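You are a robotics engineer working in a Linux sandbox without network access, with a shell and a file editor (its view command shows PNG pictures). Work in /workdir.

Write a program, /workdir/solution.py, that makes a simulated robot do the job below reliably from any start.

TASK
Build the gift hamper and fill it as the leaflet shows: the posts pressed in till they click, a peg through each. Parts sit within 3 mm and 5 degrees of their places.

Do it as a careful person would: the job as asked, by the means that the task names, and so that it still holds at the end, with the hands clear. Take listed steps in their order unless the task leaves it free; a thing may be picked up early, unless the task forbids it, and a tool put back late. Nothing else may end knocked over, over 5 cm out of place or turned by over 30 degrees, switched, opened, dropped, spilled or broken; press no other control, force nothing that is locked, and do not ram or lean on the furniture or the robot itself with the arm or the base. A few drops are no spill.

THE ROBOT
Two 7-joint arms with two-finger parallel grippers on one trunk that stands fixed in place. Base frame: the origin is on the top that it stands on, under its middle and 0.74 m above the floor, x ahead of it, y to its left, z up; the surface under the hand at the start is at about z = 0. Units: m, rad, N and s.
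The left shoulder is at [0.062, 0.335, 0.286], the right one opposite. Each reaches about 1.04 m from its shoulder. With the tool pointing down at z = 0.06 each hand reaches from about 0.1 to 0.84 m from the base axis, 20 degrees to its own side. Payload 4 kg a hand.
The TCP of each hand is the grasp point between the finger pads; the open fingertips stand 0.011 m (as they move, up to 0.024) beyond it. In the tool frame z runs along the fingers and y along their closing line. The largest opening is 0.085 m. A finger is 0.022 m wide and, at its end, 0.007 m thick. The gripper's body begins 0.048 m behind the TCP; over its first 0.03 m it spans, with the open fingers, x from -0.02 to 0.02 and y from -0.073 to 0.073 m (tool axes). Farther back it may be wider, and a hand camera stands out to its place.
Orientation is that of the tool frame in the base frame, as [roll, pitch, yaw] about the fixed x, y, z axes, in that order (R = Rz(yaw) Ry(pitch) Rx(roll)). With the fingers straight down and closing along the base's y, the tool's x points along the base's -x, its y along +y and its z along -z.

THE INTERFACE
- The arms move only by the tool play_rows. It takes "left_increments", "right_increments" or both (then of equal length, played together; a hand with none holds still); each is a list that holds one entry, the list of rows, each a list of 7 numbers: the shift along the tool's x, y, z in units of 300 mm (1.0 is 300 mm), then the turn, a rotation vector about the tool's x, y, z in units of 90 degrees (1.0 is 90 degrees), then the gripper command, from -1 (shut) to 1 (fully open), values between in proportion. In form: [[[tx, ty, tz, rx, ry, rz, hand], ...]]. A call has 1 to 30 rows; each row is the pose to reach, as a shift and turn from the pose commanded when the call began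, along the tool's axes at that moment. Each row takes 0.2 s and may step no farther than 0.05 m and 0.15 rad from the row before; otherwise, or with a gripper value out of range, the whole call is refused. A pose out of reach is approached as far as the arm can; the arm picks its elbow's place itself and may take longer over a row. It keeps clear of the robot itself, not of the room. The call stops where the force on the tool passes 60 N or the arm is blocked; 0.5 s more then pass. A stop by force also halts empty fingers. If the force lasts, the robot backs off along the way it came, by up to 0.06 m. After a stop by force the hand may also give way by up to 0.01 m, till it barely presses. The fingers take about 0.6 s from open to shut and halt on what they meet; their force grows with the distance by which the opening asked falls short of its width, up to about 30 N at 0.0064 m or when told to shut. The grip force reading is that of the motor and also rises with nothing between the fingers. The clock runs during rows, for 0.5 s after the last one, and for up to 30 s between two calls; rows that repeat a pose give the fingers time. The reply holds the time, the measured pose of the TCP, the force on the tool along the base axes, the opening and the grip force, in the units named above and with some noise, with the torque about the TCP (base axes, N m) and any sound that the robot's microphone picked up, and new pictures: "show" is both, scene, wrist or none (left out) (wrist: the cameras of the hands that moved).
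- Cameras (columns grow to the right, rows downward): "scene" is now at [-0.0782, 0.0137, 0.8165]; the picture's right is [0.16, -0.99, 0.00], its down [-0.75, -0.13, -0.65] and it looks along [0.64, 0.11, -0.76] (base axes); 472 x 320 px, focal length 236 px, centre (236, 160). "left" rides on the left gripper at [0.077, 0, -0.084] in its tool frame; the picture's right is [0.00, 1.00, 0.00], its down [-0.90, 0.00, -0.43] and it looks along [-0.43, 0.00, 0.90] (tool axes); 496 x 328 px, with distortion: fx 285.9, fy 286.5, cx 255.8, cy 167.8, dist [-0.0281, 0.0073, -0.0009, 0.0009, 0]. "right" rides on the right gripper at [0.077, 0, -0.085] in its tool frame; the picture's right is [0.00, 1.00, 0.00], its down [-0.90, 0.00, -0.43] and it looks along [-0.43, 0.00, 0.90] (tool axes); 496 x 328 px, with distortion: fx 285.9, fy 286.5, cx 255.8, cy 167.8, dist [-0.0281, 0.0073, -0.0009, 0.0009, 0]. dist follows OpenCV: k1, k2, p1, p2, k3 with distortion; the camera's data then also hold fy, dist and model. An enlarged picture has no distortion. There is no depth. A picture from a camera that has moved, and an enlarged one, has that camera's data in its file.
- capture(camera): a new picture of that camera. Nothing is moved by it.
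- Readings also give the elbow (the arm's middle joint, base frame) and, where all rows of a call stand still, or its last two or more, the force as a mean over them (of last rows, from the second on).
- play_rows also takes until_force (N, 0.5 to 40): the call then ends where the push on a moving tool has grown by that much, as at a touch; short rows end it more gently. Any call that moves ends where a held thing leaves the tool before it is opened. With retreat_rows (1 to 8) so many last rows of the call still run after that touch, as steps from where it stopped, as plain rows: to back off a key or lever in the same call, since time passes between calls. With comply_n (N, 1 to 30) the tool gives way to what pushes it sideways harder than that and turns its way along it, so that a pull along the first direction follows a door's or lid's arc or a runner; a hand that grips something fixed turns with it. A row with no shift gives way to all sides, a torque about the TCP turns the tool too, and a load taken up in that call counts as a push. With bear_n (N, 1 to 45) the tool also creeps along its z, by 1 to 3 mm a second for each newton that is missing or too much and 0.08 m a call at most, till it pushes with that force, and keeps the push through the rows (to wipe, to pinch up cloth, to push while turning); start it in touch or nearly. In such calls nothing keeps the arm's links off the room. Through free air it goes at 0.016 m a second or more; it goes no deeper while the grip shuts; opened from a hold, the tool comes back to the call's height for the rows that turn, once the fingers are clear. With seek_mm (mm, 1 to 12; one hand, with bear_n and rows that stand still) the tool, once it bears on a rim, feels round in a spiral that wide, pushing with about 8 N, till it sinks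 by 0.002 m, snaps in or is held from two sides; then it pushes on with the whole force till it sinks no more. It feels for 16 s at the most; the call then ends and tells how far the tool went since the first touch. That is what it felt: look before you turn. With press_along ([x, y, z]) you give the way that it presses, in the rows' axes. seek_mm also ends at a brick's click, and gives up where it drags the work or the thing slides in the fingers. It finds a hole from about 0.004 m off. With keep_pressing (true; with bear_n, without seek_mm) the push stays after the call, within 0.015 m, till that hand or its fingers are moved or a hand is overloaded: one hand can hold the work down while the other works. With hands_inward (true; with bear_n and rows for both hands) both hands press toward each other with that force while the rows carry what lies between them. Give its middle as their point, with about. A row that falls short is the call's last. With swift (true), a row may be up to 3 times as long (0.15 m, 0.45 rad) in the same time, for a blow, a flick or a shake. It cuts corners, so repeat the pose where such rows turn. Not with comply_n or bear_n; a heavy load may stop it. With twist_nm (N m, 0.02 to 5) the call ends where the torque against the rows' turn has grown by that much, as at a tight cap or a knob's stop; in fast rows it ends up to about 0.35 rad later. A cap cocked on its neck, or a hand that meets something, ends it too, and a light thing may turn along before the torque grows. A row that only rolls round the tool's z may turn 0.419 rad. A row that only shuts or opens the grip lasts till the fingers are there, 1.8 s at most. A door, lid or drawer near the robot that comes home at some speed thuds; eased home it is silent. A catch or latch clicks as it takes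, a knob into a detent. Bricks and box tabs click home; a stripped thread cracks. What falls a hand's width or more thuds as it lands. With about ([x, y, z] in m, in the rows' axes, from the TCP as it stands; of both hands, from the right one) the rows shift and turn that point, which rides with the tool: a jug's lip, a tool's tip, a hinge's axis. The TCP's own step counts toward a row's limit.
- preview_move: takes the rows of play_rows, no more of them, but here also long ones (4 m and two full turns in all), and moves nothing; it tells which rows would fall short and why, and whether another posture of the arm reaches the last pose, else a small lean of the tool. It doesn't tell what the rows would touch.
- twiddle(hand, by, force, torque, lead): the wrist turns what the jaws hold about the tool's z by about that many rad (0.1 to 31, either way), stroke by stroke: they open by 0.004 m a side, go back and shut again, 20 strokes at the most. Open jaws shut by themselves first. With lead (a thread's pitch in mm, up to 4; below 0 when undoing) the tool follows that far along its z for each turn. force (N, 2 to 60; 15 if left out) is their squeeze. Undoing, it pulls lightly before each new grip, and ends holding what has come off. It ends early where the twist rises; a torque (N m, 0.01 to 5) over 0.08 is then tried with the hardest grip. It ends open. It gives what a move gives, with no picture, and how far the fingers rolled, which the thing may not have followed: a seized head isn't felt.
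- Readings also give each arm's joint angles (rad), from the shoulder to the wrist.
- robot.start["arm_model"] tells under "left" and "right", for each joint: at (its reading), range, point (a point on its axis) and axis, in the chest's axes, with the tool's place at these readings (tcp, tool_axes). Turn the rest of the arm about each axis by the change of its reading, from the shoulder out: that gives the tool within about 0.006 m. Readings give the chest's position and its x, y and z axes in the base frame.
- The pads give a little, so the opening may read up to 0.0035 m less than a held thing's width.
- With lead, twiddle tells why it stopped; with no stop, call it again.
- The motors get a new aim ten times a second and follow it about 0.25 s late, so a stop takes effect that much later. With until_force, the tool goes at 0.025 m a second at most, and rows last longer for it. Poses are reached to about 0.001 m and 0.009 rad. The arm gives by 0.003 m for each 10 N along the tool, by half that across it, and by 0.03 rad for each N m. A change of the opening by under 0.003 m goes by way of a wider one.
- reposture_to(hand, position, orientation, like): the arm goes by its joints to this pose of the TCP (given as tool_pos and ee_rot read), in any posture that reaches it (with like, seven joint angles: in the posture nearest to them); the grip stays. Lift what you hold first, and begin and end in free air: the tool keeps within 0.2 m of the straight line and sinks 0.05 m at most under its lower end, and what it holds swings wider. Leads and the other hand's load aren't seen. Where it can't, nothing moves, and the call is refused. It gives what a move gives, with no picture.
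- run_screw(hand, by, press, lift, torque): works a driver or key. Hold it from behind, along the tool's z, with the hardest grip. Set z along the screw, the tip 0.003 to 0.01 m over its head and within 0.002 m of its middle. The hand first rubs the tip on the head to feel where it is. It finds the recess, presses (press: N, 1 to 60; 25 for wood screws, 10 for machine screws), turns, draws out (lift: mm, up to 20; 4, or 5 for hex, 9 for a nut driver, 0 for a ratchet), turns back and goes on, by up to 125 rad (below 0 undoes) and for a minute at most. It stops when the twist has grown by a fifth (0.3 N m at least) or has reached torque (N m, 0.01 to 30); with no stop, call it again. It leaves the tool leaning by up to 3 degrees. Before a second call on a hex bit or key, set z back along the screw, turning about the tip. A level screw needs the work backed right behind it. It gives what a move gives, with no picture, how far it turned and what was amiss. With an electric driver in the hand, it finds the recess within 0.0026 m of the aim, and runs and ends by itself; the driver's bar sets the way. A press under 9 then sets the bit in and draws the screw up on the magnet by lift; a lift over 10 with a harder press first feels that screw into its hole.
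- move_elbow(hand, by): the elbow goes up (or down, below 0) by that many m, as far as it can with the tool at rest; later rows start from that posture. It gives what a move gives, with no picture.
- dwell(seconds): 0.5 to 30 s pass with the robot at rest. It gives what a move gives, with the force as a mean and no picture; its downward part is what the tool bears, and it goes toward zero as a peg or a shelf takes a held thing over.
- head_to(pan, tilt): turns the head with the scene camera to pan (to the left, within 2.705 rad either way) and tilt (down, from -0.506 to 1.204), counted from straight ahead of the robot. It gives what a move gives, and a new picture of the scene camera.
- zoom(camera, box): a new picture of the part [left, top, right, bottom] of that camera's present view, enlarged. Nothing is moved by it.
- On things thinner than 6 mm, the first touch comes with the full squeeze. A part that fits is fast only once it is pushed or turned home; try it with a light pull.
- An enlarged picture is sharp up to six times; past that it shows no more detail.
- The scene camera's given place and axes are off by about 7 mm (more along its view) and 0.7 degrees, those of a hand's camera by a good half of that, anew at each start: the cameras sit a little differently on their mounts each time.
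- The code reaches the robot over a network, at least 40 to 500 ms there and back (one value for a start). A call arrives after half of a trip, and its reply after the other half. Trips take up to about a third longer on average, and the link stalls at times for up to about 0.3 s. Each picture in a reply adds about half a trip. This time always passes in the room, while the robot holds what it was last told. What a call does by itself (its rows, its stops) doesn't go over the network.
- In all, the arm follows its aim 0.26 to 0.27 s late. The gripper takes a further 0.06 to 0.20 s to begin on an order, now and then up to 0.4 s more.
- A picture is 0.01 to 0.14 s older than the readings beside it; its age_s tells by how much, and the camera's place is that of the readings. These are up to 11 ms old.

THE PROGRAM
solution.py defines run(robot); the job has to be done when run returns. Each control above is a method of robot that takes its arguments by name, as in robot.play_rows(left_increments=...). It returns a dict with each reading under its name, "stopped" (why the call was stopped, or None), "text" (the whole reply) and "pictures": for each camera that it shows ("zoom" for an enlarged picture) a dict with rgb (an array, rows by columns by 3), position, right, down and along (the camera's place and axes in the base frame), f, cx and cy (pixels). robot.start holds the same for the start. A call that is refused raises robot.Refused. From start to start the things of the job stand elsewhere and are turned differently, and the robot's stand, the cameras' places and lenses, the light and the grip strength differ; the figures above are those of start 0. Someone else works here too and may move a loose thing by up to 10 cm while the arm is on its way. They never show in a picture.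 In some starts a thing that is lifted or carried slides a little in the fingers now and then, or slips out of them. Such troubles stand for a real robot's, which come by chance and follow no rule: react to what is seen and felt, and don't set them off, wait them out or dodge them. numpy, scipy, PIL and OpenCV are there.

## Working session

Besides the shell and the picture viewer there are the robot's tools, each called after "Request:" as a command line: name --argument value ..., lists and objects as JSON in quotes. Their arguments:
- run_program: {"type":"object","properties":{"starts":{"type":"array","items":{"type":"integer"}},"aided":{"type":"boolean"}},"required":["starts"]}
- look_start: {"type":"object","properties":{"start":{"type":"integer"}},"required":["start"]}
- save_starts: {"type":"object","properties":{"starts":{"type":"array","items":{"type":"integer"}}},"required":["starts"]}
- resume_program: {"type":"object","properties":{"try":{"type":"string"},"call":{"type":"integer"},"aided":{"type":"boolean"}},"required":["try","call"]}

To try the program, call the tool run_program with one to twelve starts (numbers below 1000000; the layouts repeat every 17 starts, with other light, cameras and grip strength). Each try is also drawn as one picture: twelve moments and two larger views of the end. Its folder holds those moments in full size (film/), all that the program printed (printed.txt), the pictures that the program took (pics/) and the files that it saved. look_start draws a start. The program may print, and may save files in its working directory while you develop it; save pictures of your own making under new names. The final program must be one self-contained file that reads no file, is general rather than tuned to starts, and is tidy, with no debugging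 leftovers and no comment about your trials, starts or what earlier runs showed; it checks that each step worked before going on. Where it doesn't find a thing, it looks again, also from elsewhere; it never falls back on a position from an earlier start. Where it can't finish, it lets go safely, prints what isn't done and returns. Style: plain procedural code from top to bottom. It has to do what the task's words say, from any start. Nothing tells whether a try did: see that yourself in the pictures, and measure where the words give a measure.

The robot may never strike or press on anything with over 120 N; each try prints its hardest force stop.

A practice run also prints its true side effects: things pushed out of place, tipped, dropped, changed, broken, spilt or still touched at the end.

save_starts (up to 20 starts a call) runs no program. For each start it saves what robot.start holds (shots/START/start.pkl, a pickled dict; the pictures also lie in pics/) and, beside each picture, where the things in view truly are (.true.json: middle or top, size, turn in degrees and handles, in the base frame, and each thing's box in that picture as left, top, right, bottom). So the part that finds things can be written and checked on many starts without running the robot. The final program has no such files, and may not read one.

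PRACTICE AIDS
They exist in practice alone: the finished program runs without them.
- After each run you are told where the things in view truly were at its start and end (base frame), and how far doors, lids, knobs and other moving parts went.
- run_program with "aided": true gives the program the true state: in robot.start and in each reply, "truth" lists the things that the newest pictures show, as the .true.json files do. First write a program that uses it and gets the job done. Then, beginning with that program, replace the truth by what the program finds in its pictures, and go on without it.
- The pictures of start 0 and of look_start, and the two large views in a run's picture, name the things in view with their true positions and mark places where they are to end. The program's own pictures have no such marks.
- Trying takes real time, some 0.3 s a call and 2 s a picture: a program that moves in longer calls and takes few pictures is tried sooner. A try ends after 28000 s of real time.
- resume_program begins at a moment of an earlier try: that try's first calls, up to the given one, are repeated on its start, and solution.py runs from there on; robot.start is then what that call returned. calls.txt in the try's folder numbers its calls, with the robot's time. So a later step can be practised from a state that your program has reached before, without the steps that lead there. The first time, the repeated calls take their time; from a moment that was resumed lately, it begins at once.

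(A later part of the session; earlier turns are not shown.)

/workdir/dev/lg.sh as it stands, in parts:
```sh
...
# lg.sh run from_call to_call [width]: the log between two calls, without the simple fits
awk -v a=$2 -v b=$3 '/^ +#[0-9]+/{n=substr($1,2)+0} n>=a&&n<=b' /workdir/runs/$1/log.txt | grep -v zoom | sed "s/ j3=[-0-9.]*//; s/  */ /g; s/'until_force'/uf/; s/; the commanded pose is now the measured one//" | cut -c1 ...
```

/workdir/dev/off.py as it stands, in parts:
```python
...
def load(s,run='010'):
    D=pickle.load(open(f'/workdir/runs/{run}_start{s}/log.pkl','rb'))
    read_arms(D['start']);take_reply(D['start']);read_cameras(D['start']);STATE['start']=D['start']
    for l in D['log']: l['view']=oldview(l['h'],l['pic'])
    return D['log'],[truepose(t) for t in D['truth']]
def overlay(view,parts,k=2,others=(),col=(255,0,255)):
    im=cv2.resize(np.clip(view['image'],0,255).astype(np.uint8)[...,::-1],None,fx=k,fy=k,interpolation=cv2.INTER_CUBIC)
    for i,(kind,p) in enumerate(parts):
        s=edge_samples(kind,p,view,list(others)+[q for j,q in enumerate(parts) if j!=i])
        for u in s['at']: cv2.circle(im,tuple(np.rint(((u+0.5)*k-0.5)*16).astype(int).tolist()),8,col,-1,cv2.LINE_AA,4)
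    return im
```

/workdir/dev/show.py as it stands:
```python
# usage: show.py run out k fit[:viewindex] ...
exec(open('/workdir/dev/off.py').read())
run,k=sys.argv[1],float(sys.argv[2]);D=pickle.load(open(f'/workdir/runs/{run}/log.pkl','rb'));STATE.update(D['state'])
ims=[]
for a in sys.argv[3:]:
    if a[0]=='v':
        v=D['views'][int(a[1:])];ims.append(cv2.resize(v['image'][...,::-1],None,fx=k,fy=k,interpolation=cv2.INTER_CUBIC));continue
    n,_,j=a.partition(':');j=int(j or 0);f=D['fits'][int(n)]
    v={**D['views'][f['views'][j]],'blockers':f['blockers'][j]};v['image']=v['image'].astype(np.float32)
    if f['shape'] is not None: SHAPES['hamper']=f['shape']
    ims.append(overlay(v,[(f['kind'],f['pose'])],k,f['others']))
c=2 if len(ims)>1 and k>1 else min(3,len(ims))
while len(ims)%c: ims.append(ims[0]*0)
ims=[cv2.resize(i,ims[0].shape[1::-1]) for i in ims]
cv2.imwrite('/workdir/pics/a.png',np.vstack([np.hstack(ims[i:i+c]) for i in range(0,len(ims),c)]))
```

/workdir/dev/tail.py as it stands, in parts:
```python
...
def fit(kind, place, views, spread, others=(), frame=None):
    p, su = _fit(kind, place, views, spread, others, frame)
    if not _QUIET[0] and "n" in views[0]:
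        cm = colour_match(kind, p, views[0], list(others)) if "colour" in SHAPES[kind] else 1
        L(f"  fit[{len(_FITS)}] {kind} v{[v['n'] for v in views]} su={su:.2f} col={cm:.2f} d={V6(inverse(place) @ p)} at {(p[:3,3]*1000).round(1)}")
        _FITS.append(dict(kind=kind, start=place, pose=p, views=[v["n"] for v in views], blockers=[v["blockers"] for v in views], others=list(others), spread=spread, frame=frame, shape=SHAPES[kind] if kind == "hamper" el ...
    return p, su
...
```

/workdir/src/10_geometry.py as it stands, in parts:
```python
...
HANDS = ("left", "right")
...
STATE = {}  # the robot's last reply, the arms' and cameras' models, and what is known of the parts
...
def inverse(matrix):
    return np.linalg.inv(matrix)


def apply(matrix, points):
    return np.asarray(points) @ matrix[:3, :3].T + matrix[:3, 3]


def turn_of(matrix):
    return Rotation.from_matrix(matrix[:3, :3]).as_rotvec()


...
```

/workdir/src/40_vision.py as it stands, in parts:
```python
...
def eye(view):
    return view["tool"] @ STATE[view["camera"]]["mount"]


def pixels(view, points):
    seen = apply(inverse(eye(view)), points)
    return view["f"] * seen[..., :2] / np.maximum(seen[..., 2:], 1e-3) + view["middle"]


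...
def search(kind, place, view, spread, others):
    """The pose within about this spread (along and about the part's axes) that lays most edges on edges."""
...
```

View /workdir/pics/a.png

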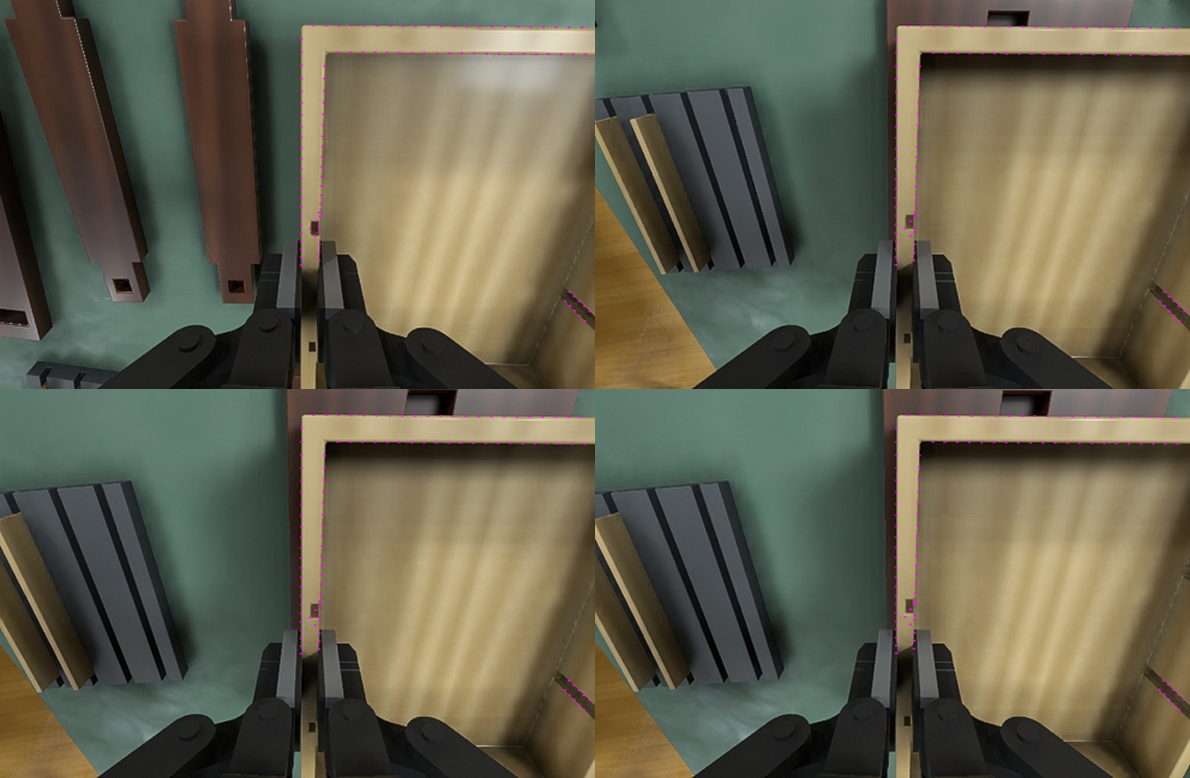

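```bash
cd /workdir && awk '/^STEP 1 /{c++} c==1' runs/016_start12/log.txt | grep -vE "zoom" | sed "s/ j3=[-0-9.]*//; s/  */ /g; s/'until_force'/uf/" | cut -c1-170 | awk '/> take/{f=1} f' | head -62
```

```text
 > take long divider left cost=0.0 open=13 grasp=[ 0. 0. 39.] [3141.6 0. 0. ]
 #58 t=126 l n=1 [572.3 139. 199.3] F [-0.2, -0.3, -0.5] T [0.0, -0.05, -0.01] o=13.0/0
 #59 t=128 l n=9 [711.4 109.7 102.6] F [-0.4, -0.8, 0.9] T [0.0, 0.04, 0.02] o=13.0/0
 fit[20] long divider v[60] su=0.88 col=0.93 d=[0.8 0.46 0. ] [ 0. -0. 0.4] at [707.9 112.1 5. ]
 #61 t=130 l n=4 [707.1 113.4 71.3] F [-0.3, -0.1, -0.8] T [0.02, 0.01, -0.02] o=13.0/0
 fit[21] long divider v[62] su=0.86 col=0.90 d=[0.16 0.08 0. ] [-0. -0. -0.8] at [707.8 112.3 5. ]
 #63 t=131 l n=2 [709.1 111.1 69.7] F [1.0, 0.2, 1.0] T [-0.04, 0.02, 0.0] o=13.0/0
 #64 t=132 l n=2 [708.3 112.2 70.1] F [-0.2, -0.2, -0.3] T [0.01, 0.02, 0.0] o=13.0/0
 lined up [-0.02 0.47 -0.1 ] [-1.6 5. -0.6]
 #65 t=135 l n=9 {uf: 5} [707.7 110.5 43. ] F [0.3, 0.2, -0.1] T [0.01, 0.0, -0.02] o=13.0/0
 #66 t=136 l n=1 [708.2 110. 44.8] F [0.7, -0.7, 1.6] T [-0.03, 0.01, 0.0] o=3.9/19
 #67 t=138 l n=7 [708.5 112.8 103.9] F [0.5, 0.5, 0.0] T [0.04, 0.03, -0.03] o=3.9/19
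 fit[22] long divider v[68] su=0.93 col=0.92 d=[-0.23 -0.24 0.14] [-2.1 -0.6 -0.2] at [708.3 115.5 64.2]
 fit[23] long divider v[68] su=0.93 col=0.92 d=[-0.21 -0.27 0.79] [-4.7 -0. -0.3] at [708.3 115.5 64.9]
 fit[24] long divider v[68] su=0.93 col=0.92 d=[-0.14 -0.27 1.14] [-4.5 -0.2 -0.4] at [708.4 115.6 65.2]
 LOAD moved 0.4mm 2mrad [-0.23 -0.24 0.14] [-2.1 -0.6 -0.2]
 > seat_part long divider
 > aim_at_seat long divider
 #69 t=141 l n=8 [572.1 111.9 144.6] F [0.2, -0.5, 0.0] T [0.01, -0.02, 0.02] o=3.9/19
 fit[25] long divider v[70] su=0.92 col=0.88 d=[-0.11 0.06 0.13] [-0.1 -0.7 1.2] at [571.9 114.2 105.1]
 fit[26] long divider v[70] su=0.93 col=0.88 d=[-0.07 0.04 0.63] [-0.1 -0. 1.5] at [572. 114.3 105.6]
 fit[27] long divider v[70] su=0.93 col=0.88 d=[0.44 0.03 1.55] [ 0.2 -0.2 1.7] at [571.9 114.8 106.5]
 LOAD moved 0.2mm 1mrad [-0.11 0.06 0.13] [-0.1 -0.7 1.2]
 #71 t=143 l n=4 [571.5 111.3 114. ] F [0.3, 0.6, -0.4] T [0.0, 0.02, 0.02] o=3.9/19
 fit[28] long divider v[72] su=0.94 col=0.85 d=[ 0.09 -0.01 0.11] [ 0.1 -0.6 0.6] at [571. 113.8 74.7]
 fit[29] long divider v[72] su=0.94 col=0.85 d=[ 0.17 -0.02 0.62] [ 0.1 -0. 1. ] at [571. 113.9 75.2]
 fit[30] long divider v[72] su=0.94 col=0.85 d=[ 0.24 -0.03 0.93] [ 0.3 -0.2 0.9] at [571. 114. 75.5]
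 LOAD moved 0.1mm 1mrad [ 0.09 -0.01 0.11] [ 0.1 -0.6 0.6]
 fit[31] hamper v[57, 70, 72] su=0.92 col=1.00 d=[ 0.16 0.08 -0.05] [-0.8 -1. 0.6] at [571.9 114.3 -0. ]
 fit[32] deep tray v[57, 70, 72] su=0.94 col=0.92 d=[0.04 0. 0.01] [-0.1 -0.4 0.3] at [571.9 114.3 11. ]
 #73 t=145 l n=2 [572.5 111.9 110.5] F [-0.2, -0.4, -0.7] T [0.0, 0.01, -0.02] o=3.9/19
 #74 t=146 l n=2 [572.5 111.8 110.3] F [0.1, 0.0, 0.6] T [0.01, -0.01, 0.01] o=3.9/19
 #75 t=147 l n=2 [571.3 112.8 111.3] F [-0.7, -0.4, -0.8] T [0.02, 0.0, 0.03] o=3.9/19
 #76 t=148 l n=2 [571.5 111.5 110.8] F [-0.2, -0.2, -0.8] T [-0.03, 0.01, 0.05] o=3.9/18
 #77 t=149 l n=2 [571.2 112.3 110.7] F [-0.2, -0.2, -1.0] T [0.0, -0.04, 0.01] o=3.9/18
 #78 t=150 l n=2 [572.5 113. 111.4] F [-0.4, 0.3, 0.4] T [0.01, -0.04, -0.02] o=3.9/19
 #79 t=151 l n=2 [572.7 111.9 110.1] F [-0.1, 0.0, -0.7] T [0.0, -0.06, 0.01] o=3.9/18
 #80 t=152 l n=2 [571.5 111.8 111.8] F [1.0, -0.5, 0.4] T [0.01, -0.01, 0.0] o=3.9/18
 #81 t=153 l n=2 [572.1 113. 110.4] F [0.0, -0.3, -0.4] T [0.03, 0.01, -0.03] o=3.9/19
 #82 t=154 l n=2 [572.1 112.7 111.4] F [-1.2, 0.2, 0.7] T [-0.02, -0.01, -0.03] o=3.9/19
 lined up [ 0.38 0.31 -0.52] [ 2.3 -2.5 -0.7]
 > slide_in long divider
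 #83 t=156 l n=6 {uf: 3} [572.1 112.3 105.5] F [-0.2, -2.3, 0.9] T [0.11, -0.01, -0.03] o=3.9/19
 #84 t=159 l n=24 {uf: 6} [572.2 112. 97.1] F [-0.5, -2.1, 1.0] T [0.03, 0.0, -0.01] o=3.9/19 stopped in row 8 (left hand): UF
 #85 t=160 l n=20 {uf: 6} [572.1 112.6 95.7] F [0.5, -1.5, 0.5] T [0.05, 0.0, 0.02] o=3.9/19 stopped in row 5 (left hand): UF
 #86 t=162 l n=19 {uf: 6} [572.3 112.8 94.2] F [-0.5, 0.7, 1.4] T [0.05, 0.03, 0.04] o=3.9/19 stopped in row 4 (left hand): UF
 #87 t=164 l n=19 {uf: 6} [571.8 112.2 83. ] F [0.3, -1.2, 0.8] T [0.08, -0.04, -0.06] o=3.9/18 stopped in row 9 (left hand): UF
 > let_go
 #88 t=165 l n=1 [571.7 112.3 82.9] F [-0.2, 0.6, 0.0] T [-0.01, -0.01, 0.01] o=7.8/0
 #89 t=167 l n=5 [571.7 113.3 142.8] F [0.0, -0.4, 0.3] T [0.03, -0.04, 0.0] o=7.8/0
 > overview
 #90 t=173 l n=28 [556.4 113.6 180. ] F [0.4, -0.1, -0.1] T [0.01, 0.04, 0.0] o=7.8/0
 #91 t=178 l n=18 [546.6 114.1 198.8] F [1.3, 0.1, 0.3] T [0.02, 0.0, 0.03] o=7.8/0
 #92 t=179 l n=1 [546.6 114.1 198.8] F [0.3, 0.3, -0.5] T [0.0, 0.0, -0.02] o=85.2/0
 fit[33] hamper v[93] su=0.89 col=1.00 d=[ 0.37 -0.24 -0.3 ] [-0.2 1.2 -1.6] at [572.2 114.6 -0.3]
 fit[34] long divider v[93] su=0.31 col=0.30 d=[ 0.12 -1.45 0.1 ] [ 0.4 -0.1 -2.1] at [573.6 114.8 19.8]
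 fit[35] long divider v[93] su=0.36 col=0.29 d=[ 1.86 -0.69 1.11] [16.5 -0.4 -9.3] at [572.8 116.5 20.8]
 fit[36] long divider v[93] su=0.35 col=0.52 d=[-2.14 1.44 -0.16] [-0.4 -0.8 -8.7] at [570.4 111.9 43.4]
 fit[37] long divider v[93] su=0.40 col=0.59 d=[-1.58 1.76 -0.49] [-17.3 -47.5 -27.6] at [570.1 112.5 43.1]
 > recover
 missing before ['long divider']
 > survey
```

```bash
cd /workdir && export OMP_NUM_THREADS=1 OPENBLAS_NUM_THREADS=1 && python3 dev/show.py 016_start12 1.2 28 37; cp pics/a.png pics/b.png;  python3 dev/show.py 016_start4 1.2 213 214; python3 - <<'E'
import cv2,numpy as np
cv2.imwrite('/workdir/pics/a.png',np.vstack([cv2.imread('/workdir/pics/b.png'),cv2.imread('/workdir/pics/a.png')]))
E
```

```text
(no output)
```

View /workdir/pics/a.png

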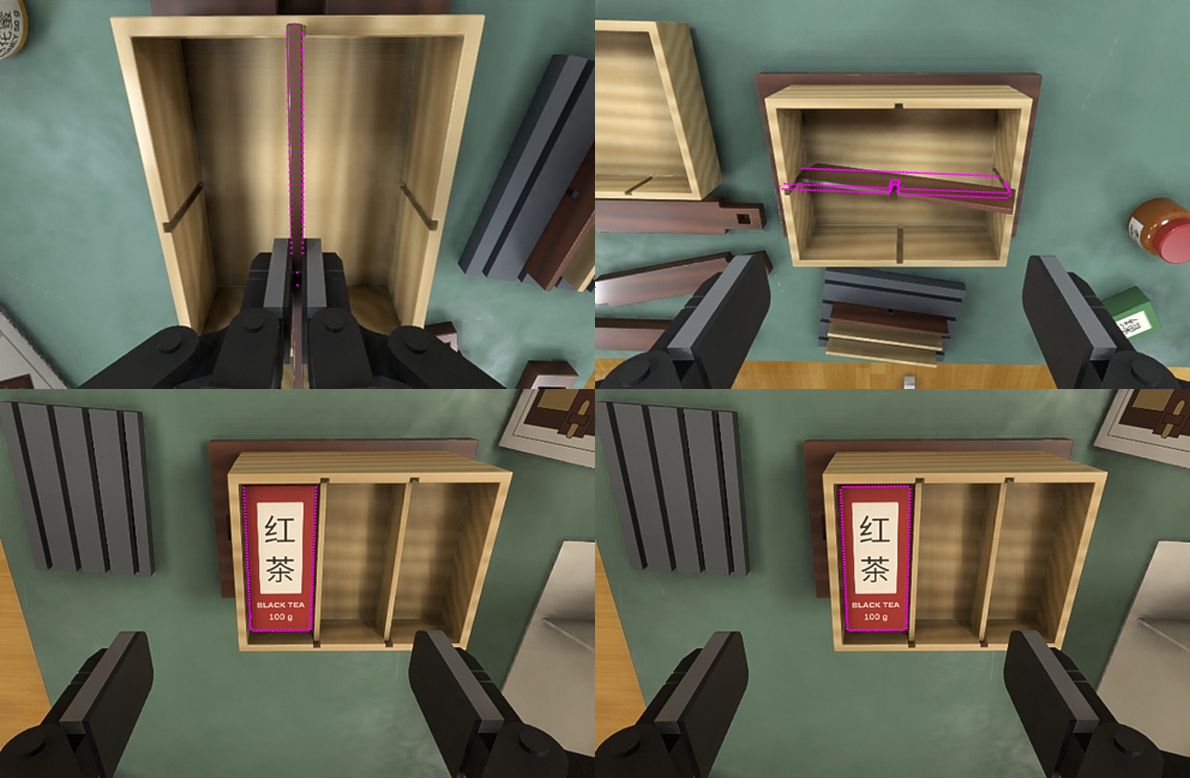

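```bash
cd /workdir && cat > dev/ins.py <<'E'
# ins.py kindword runs... : the calls of slide_in for such parts
import sys,re
for run in sys.argv[2:]:
    on=False;out=[]
    for l in open(f'/workdir/runs/{run}/log.txt'):
        if '> slide_in' in l:
            on=re.search(sys.argv[1],l) is not None
            if on: out.append(f"\n{run[-7:]} {l.split('slide_in')[1].strip()}:")
        elif l.startswith(' >') or l.startswith('STEP'): on=False
        elif on and '#' in l and 'zoom' not in l:
            m=re.search(r'\[ *([-\d.]+) +([-\d.]+) +([-\d.]+) *\] F \[(.*?)\]',l)
            out.append(f" {'seek' if 'seek' in l else ''}{'*' if 'UF' in l else ''}z{m[3]}({m[4].replace(', ',',')})")
    print(''.join(out),end='')
E
python3 dev/ins.py divider 014_start{3,5,6} 016_start{4,9,16}; python3 dev/ins.py tray 016_start{4,9,12} 015_start{7,8,10,14,15}
```

```text
_start3 long divider: z104.4(-0.5,0.3,-0.5) z58.2(0.2,-0.3,3.3)
_start3 short divider: *z108.9(-0.7,1.5,0.4) z115.6(-0.1,0.0,-0.1)
_start3 short divider: z103.9(-0.7,-0.6,0.0) z59.4(0.6,-0.3,1.5)
_start5 long divider: z104.7(1.0,-0.7,-0.1) z58.4(-0.9,0.2,4.2)
_start5 short divider: z105.(-0.2,-0.7,-0.7) z58.9(-0.3,0.1,4.5)
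_start5 plain divider: z135.2(0.3,0.9,-1.1) z107.5(0.4,0.3,2.8)
_start5 plain divider: z141.3(1.9,-1.1,-0.2) *z111.3(0.9,-0.1,0.6)
_start6 long divider: *z109.(-1.0,0.6,0.3) z118.1(0.0,0.5,1.1)
_start6 long divider: *z108.2(-0.1,-0.6,-0.8) z60.6(-1.7,-0.5,4.2)
_start6 short divider: z105.2(0.3,-0.6,0.0) z59.2(-1.3,0.4,3.1)
_start4 long divider: z104.7(0.6,0.2,0.7) z59.5(0.8,0.2,3.6)
_start4 short divider: z106.3(0.0,-0.8,0.6) z59.(-0.4,-1.4,3.7)
_start4 plain divider: *z144.8(2.9,0.0,-0.2) z149.4(0.1,-0.1,0.4)
_start4 plain divider: z138.(-0.1,-0.3,-0.3) *z114.(1.3,0.1,1.4) *z114.(0.6,-0.3,0.4) *z114.(-0.1,0.1,1.1) *z114.(0.8,0.2,0.5)
_start4 plain divider: z138.7(0.9,1.0,0.5) z110.5(0.8,0.0,2.9)
_start9 long divider: *z106.7(0.3,0.5,0.2) z114.(0.0,-0.3,-0.4)
_start9 long divider: *z106.7(-0.5,0.2,0.4) z113.3(-0.8,-0.8,-0.9)
_start9 long divider: z104.1(1.0,-0.5,1.1) z58.1(-0.3,-0.2,4.3)
_start9 short divider: *z106.9(0.4,0.1,0.4) z58.7(-1.0,0.3,2.0)
start16 long divider: z105.2(-0.4,-0.3,-0.6) *z61.2(0.0,-0.5,1.2) *z61.2(1.1,-0.6,1.2) *z61.2(0.1,0.5,-0.1) *z61.2(-0.8,0.1,0.6)
start16 short divider: z107.3(1.2,0.3,1.4) z59.(-1.2,0.1,4.7)
_start4 deep tray: z74.6(-0.6,0.6,-2.3) z73.6(-0.9,2.0,2.5)
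_start4 shallow tray: z110.5(0.1,0.6,-1.1) z109.9(0.0,0.5,0.1)
_start9 deep tray: z75.2(0.9,0.8,-1.3) z73.5(0.6,-1.3,-0.6)
start12 deep tray: z74.7(0.7,-0.2,-1.8) z74.2(0.9,-1.2,2.8)
_start7 deep tray: z76.8(0.5,0.0,-1.5) z75.3(-0.3,-0.3,0.6)
_start8 deep tray: z74.8(-0.6,-0.2,-2.5) z73.5(-0.1,-0.5,-0.2)
start10 deep tray: z75.(-0.3,-0.4,-2.0) z73.9(-0.1,-0.1,1.8)
start14 deep tray: *z77.8(0.2,-0.6,-3.2) *z75.4(0.0,-0.5,-1.1)
start15 deep tray: z76.5(-0.4,0.9,-1.6) z75.2(-0.2,0.1,0.1)
```

```bash
cd /workdir && cat > dev/loads.py <<'E'
# collects the in-hand pictures of runs, hold by hold
exec(open('/workdir/dev/off.py').read())
def holds_of(run):
    D=pickle.load(open(f'/workdir/runs/{run}/log.pkl','rb'));holds=[];cur=None;last=None
    for f in D['fits']:
        if f['frame'] is not None and f['kind'] not in('pads','hamper') and len(f['views'])==1:
            n=f['views'][0]
            if n==last: continue
            last=n;v={**D['views'][n],'blockers':f['blockers'][0],'clear':None};v['image']=v['image'].astype(np.float32)
            if cur is None or cur['kind']!=f['kind']:
                cur=dict(run=run,kind=f['kind'],planned=inverse(v['tool'])@f['start'],shots=[],state={h:D['state'][h] for h in HANDS});holds.append(cur)
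            cur['shots'].append((v,f['frame'],f['others']))
        elif f['frame'] is None and f['kind']!='hamper' and f['spread'][2]==0 and f['spread'][0]>0.001: cur=None
    return holds
if __name__=='__main__':
    H=[h for r in sys.argv[1:] for h in holds_of(r)]
    for h in H:
        for s in h['shots']: s[0]['image']=s[0]['image'].astype(np.uint8);s[0].pop('shares',None)
    pickle.dump(H,open('/workdir/dev/holds.pkl','wb'));print(len(H),sum(len(h['shots']) for h in H))
E
export OMP_NUM_THREADS=1 OPENBLAS_NUM_THREADS=1; python3 dev/loads.py 014_start5 014_start3 014_start6 016_start{4,9,12,16} 015_start{7,8,10,14,15}
cat > dev/t12.py <<'E'
exec(open('/workdir/dev/off.py').read())
H=pickle.load(open('/workdir/dev/holds.pkl','rb'))
import re
def est(h,v,pads,others):
    sw=0.003 if 'divider' in h['kind'] else 0.05
    return fit(h['kind'],v['tool']@h['planned'],[v],(0.002,0.0004,0.005,0.008,sw,0.006),others,pads)
if len(sys.argv)>2: exec(open(sys.argv[2]).read())
for h in sorted(H,key=lambda h:h['kind']):
    if not re.search(sys.argv[1],h['kind']): continue
    STATE.update(h['state']);out=[]
    for v,pads,others in h['shots'][:5]:
        v={**v,'image':v['image'].astype(np.float32)}
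        p,su=est(h,v,pads,others)
        d=inverse(pads)@p@inverse(v['tool']@h['planned'])@pads
        out.append(f"({d[0,3]*1e3:4.1f} {d[2,3]*1e3:4.1f} {turn_of(d)[1]*1e3:3.0f})")
    print(h['kind'][:9].ljust(9),h['run'][9:].ljust(2),*out)
E
python3 dev/t12.py 'tray|divider|lid|rail|post|peg'
```

```text
64 213
deep tray 5  ( 0.4  0.7  10) ( 0.5  0.6  10) ( 0.5  0.6  10)
deep tray 3  (-0.9  0.7  -2) (-0.8  0.8  -2) (-0.8  0.8  -3)
deep tray 6  (-0.3  0.0   1) (-0.3  0.1   1) (-0.3  0.0   1)
deep tray 4  ( 0.5 -0.0  -4) ( 0.5 -2.1  -2) ( 0.5 -2.2  -5)
deep tray 9  ( 0.2  0.4   4) ( 0.2  0.1  -1) ( 0.2  0.0  -1)
deep tray 12 (-0.6 -4.4  -7) (-0.1  0.1   3) (-0.2 -0.4   1)
deep tray 16 ( 0.7  0.2   6) ( 0.8  0.3   5) ( 0.8  0.2   4)
deep tray 7  (-1.1 -3.5  19) ( 0.3  2.6  33) ( 0.3  2.5  33)
deep tray 8  ( 0.0  0.5   7) ( 0.1  0.5   7) ( 0.1  0.4   6)
deep tray 10 ( 1.1  0.5  11) ( 1.2  0.6   9) ( 1.2  0.6   9)
deep tray 14 ( 1.0 -0.1   5) ( 0.9 -2.9   4) ( 1.0 -0.4  11)
deep tray 15 ( 0.1 -0.1   6) ( 0.1 -0.1   6) ( 0.2 -0.2   7)
lid       5  (-0.0 -0.2  -8) (-0.1 -0.2  -8) ( 0.0 -0.2  -8)
long divi 5  ( 0.5 -4.1   0) ( 0.9 -5.3   0) ( 0.8 -4.4   0)
long divi 3  ( 0.0 -1.1   0) ( 0.1 -1.5   0) ( 0.1 -1.3   0)
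long divi 6  (-0.2 -0.7   0) ( 1.1 -2.3   0) (-0.1 -1.4   0) (-0.1 -1.4   0) ( 1.2 -2.0   0)
long divi 4  ( 0.1 -4.1   0) ( 0.1 -1.2   0) ( 0.1 -1.1   0)
long divi 9  ( 0.7 -1.2   0) ( 0.7 -1.2   0) ( 1.1 -1.6   0) ( 1.4 -1.9   0) ( 1.2 -1.7   0)
long divi 12 (-0.2 -1.1   0) ( 0.2 -1.6   0) (-0.2 -1.1   0)
long divi 16 ( 0.7 -0.7  -0) ( 0.6 -1.3  -0) ( 0.6 -4.3  -0)
peg       5  (-1.5 -0.3   8) (-1.5 -0.2   4) (-1.4 -0.2   3)
peg       5  (-1.4 -0.3   7) (-1.5 -0.1   5)
peg       5  (-3.9 -4.4 -30) (-4.1 -3.9 -21) (-3.8 -3.7 -13) (-3.7 -5.8 -25) (-2.3 -4.6   4)
plain div 5  ( 0.8 -2.8   0) ( 1.0 -4.2  -0) ( 0.8 -3.0  -0)
plain div 5  ( 0.6 -4.1   0) ( 0.6 -2.5   0) ( 0.6 -2.4   0)
plain div 4  ( 0.5 -2.4   0) ( 0.2  0.1   0) (-0.2  1.1  -0) ( 0.1 -0.2   0) (-0.2  1.1  -0)
plain div 4  ( 0.1 -3.1   0) ( 0.7 -0.8  -0) ( 0.2 -0.5  -0)
post      5  (-0.0  0.1   0) ( 0.2  1.5  -3) ( 0.1  2.2   3)
post      5  ( 0.3 -0.4   4) ( 0.8  1.4   5) ( 0.6  2.1   9)
rail      5  (-1.0  1.1  27) (-0.7  0.5  21)
rail      5  ( 0.0  0.1   5) ( 0.0  0.1   4) ( 0.0  0.2   5) ( 0.0  0.2   6) (-0.0 -0.2   3)
shallow t 5  ( 0.5  0.4   4) ( 0.5  0.4   8) ( 0.5  0.4   8)
shallow t 4  (-0.1 -0.0  -1) ( 0.0 -0.2   6) ( 0.0 -0.4   5)
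shallow t 9  ( 0.0 -1.8  10)
shallow t 16 ( 0.1  0.0 -12) ( 0.2  2.5   4) ( 0.2  2.5   4) ( 0.2  2.4   2) ( 0.4  7.3  14)
shallow t 16 ( 0.2 -0.1  -5)
short div 5  ( 0.9 -2.8   0) ( 1.0 -1.7   0) ( 0.9 -1.8   0)
short div 3  ( 0.7 -2.6  -0) (-0.3 -0.8  -0) ( 0.2 -1.7  -0) (-0.2 -1.3   0) ( 0.1 -2.1   0)
short div 6  ( 0.3 -1.1  -0) (-0.1 -0.3  -0) (-0.1 -0.2  -0)
short div 4  (-0.0 -4.4   0) ( 0.0 -4.5   0) ( 0.5 -4.5   0)
short div 9  ( 0.8 -1.9   0) ( 0.5 -1.6   0) ( 0.5 -1.6   0)
short div 16 ( 1.3 -2.8   0) ( 0.8 -1.8   0) ( 0.8 -1.8   0)
```

```bash
cd /workdir && grep -h SEATED runs/016_start{4,9,16}/log.txt | sed 's/  */ /g; s/ SEATED //' | sort | cut -c1-75; grep -h "seek_mm" runs/016_start16/log.txt | head -1 | cut -c180-520
```

```text
dark jar miss=0.4 [ 0.23 -0.32 -0.07] [ 0. 0. -0.]
dark jar miss=0.4 [-0.36 -0.08 -0.06] [-0. -0.1 0. ]
dark jar miss=0.5 [ 0.36 0.3 -0.1 ] [ 0.2 0.2 -0. ]
dark jar miss=0.8 [-0.44 -0.63 -0.13] [ 0.2 -0.3 0. ]
dark jar miss=1.4 [ 1.15 0.81 -0.1 ] [0. 0.4 0. ]
dark jar miss=2.8 [ 0.33 0.35 -2.1 ] [-18.5 -1.4 4.2]
deep tray miss=0.5 [-0.13 0.24 -0.04] [ 2.2 -2.6 -0.7]
deep tray miss=0.8 [-0.64 0.23 0.01] [ 0.1 -1.1 -0.3]
deep tray miss=1.3 [ 0.76 0.8 -0.07] [-0.1 1.9 0.7]
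long divider miss=0.4 [-0.28 -0.15 -0.01] [ 0. -0.2 -2.5]
long divider miss=0.5 [-0.08 -0.42 0.02] [0.1 0. 0.5]
long divider miss=0.6 [0.2 0.41 0.01] [-0.2 -0.1 2.4]
pale jar miss=0.2 [-0.17 0.13 -0. ] [-0.2 -0.2 0. ]
pale jar miss=0.6 [ 0.44 0.42 -0.08] [ 0.1 0.1 -0. ]
pale jar miss=0.8 [-0.73 -0.03 -0.07] [-0.1 -0.4 0. ]
pale jar miss=0.9 [-0.86 -0.28 -0.06] [-0.1 -0.4 0. ]
pale jar miss=1.0 [-0.86 0.46 -0.03] [-0.2 -0.4 0. ]
pale jar miss=1.4 [ 1.34 0.09 -0.05] [0.2 0.3 0. ]
plain divider miss=0.3 [ 0.07 -0.31 0.01] [0.1 0. 0.3]
plain divider miss=0.4 [ 0. 0.22 -0.03] [ 0. -0.2 -2.3]
red bar miss=6.2 [-0.91 -0.52 -5.26] [ 3.2 15.8 5.3]
red bar miss=6.4 [-0.96 -0.6 -5.31] [ 3.7 19. 4.9]
red bar miss=6.4 [-0.97 -0.64 -5.43] [ 0.3 16.5 5.6]
red bar miss=6.6 [-1.03 -0.62 -5.52] [ 1. 19.2 6.1]
shallow tray miss=1.7 [ 1.44 0.51 -0.07] [-0.4 0.7 1.2]
short divider miss=0.4 [-0.04 0.35 0.02] [-0.1 0.1 -0.9]
short divider miss=0.5 [0.02 0.37 0.02] [-0.1 0.1 -1.8]
short divider miss=0.8 [ 0.34 -0.46 0.02] [0.1 0.2 3.9]
 since the first touch: [-0.0003, 0.0001, -0.0003]
```

```bash
cd /workdir && export OMP_NUM_THREADS=1 OPENBLAS_NUM_THREADS=1 && cat > /tmp/q.py <<'E'
exec(open('/workdir/dev/off.py').read())
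D=pickle.load(open('/workdir/runs/016_start4/log.pkl','rb'));STATE.update(D['state'])
ims=[]
L=[i for i,f in enumerate(D['fits']) if f['kind']=='red bar']
print(L[:14])
for i in (L[1],L[2],214):
    f=D['fits'][i];v={**D['views'][f['views'][0]],'blockers':f['blockers'][0]};v['image']=v['image'].astype(np.float32)
    p=f['pose']
    if i==214: p=p.copy();p[:3,:3]=D['fits'][213]['pose'][:3,:3];p[2,3]=0.074;p[:2,3]=p[:2,3]+(D['fits'][214]['pose'][2,3]-0.074)*(p[:2,3]-eye(v)[:2,3])/(eye(v)[2,3]-0.09)
    k=3 if i==214 else 1.3
    im=overlay(v,[('red bar',p)],k,f['others']);c=(pixels(v,apply(p,(0,0,0.024)))*k).astype(int)
    im=cv2.copyMakeBorder(im,300,300,300,300,0)[c[1]+70:c[1]+530,c[0]+130:c[0]+470];ims.append(im)
cv2.imwrite('/workdir/pics/a.png',np.hstack(ims))
E
python3 /tmp/q.py; python3 - <<'E'
import json,glob
d=json.load(open(sorted(glob.glob('/workdir/shots/4/pics/*scene.true.json'))[0]))
d=d if isinstance(d,list) else d.get('things',d)
print({t['name']:t['size'] for t in d})
E
```

```text
[199, 200, 201, 202, 203, 204, 205, 206, 207, 208, 209, 213, 214, 215]
{'hamper plinth': [0.21, 0.14, 0.016], 'deep hamper tray': [0.16, 0.124, 0.059], 'shallow hamper tray': [0.16, 0.124, 0.041], 'long notched divider': [0.153, 0.004, 0.03], 'short notched divider': [0.117, 0.004, 0.03], 'plain divider': [0.117, 0.004, 0.025], 'small dark honey jar': [0.048, 0.048, 0.042], 'small pale honey jar': [0.048, 0.048, 0.042], 'red tea bar': [0.043, 0.104, 0.024], 'green tea bar': [0.043, 0.104, 0.024], 'blue tea bar': [0.043, 0.104, 0.024], 'hamper lid': [0.16, 0.124, 0.028], 'bamboo peg': [0.05, 0.009, 0.009]}
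```

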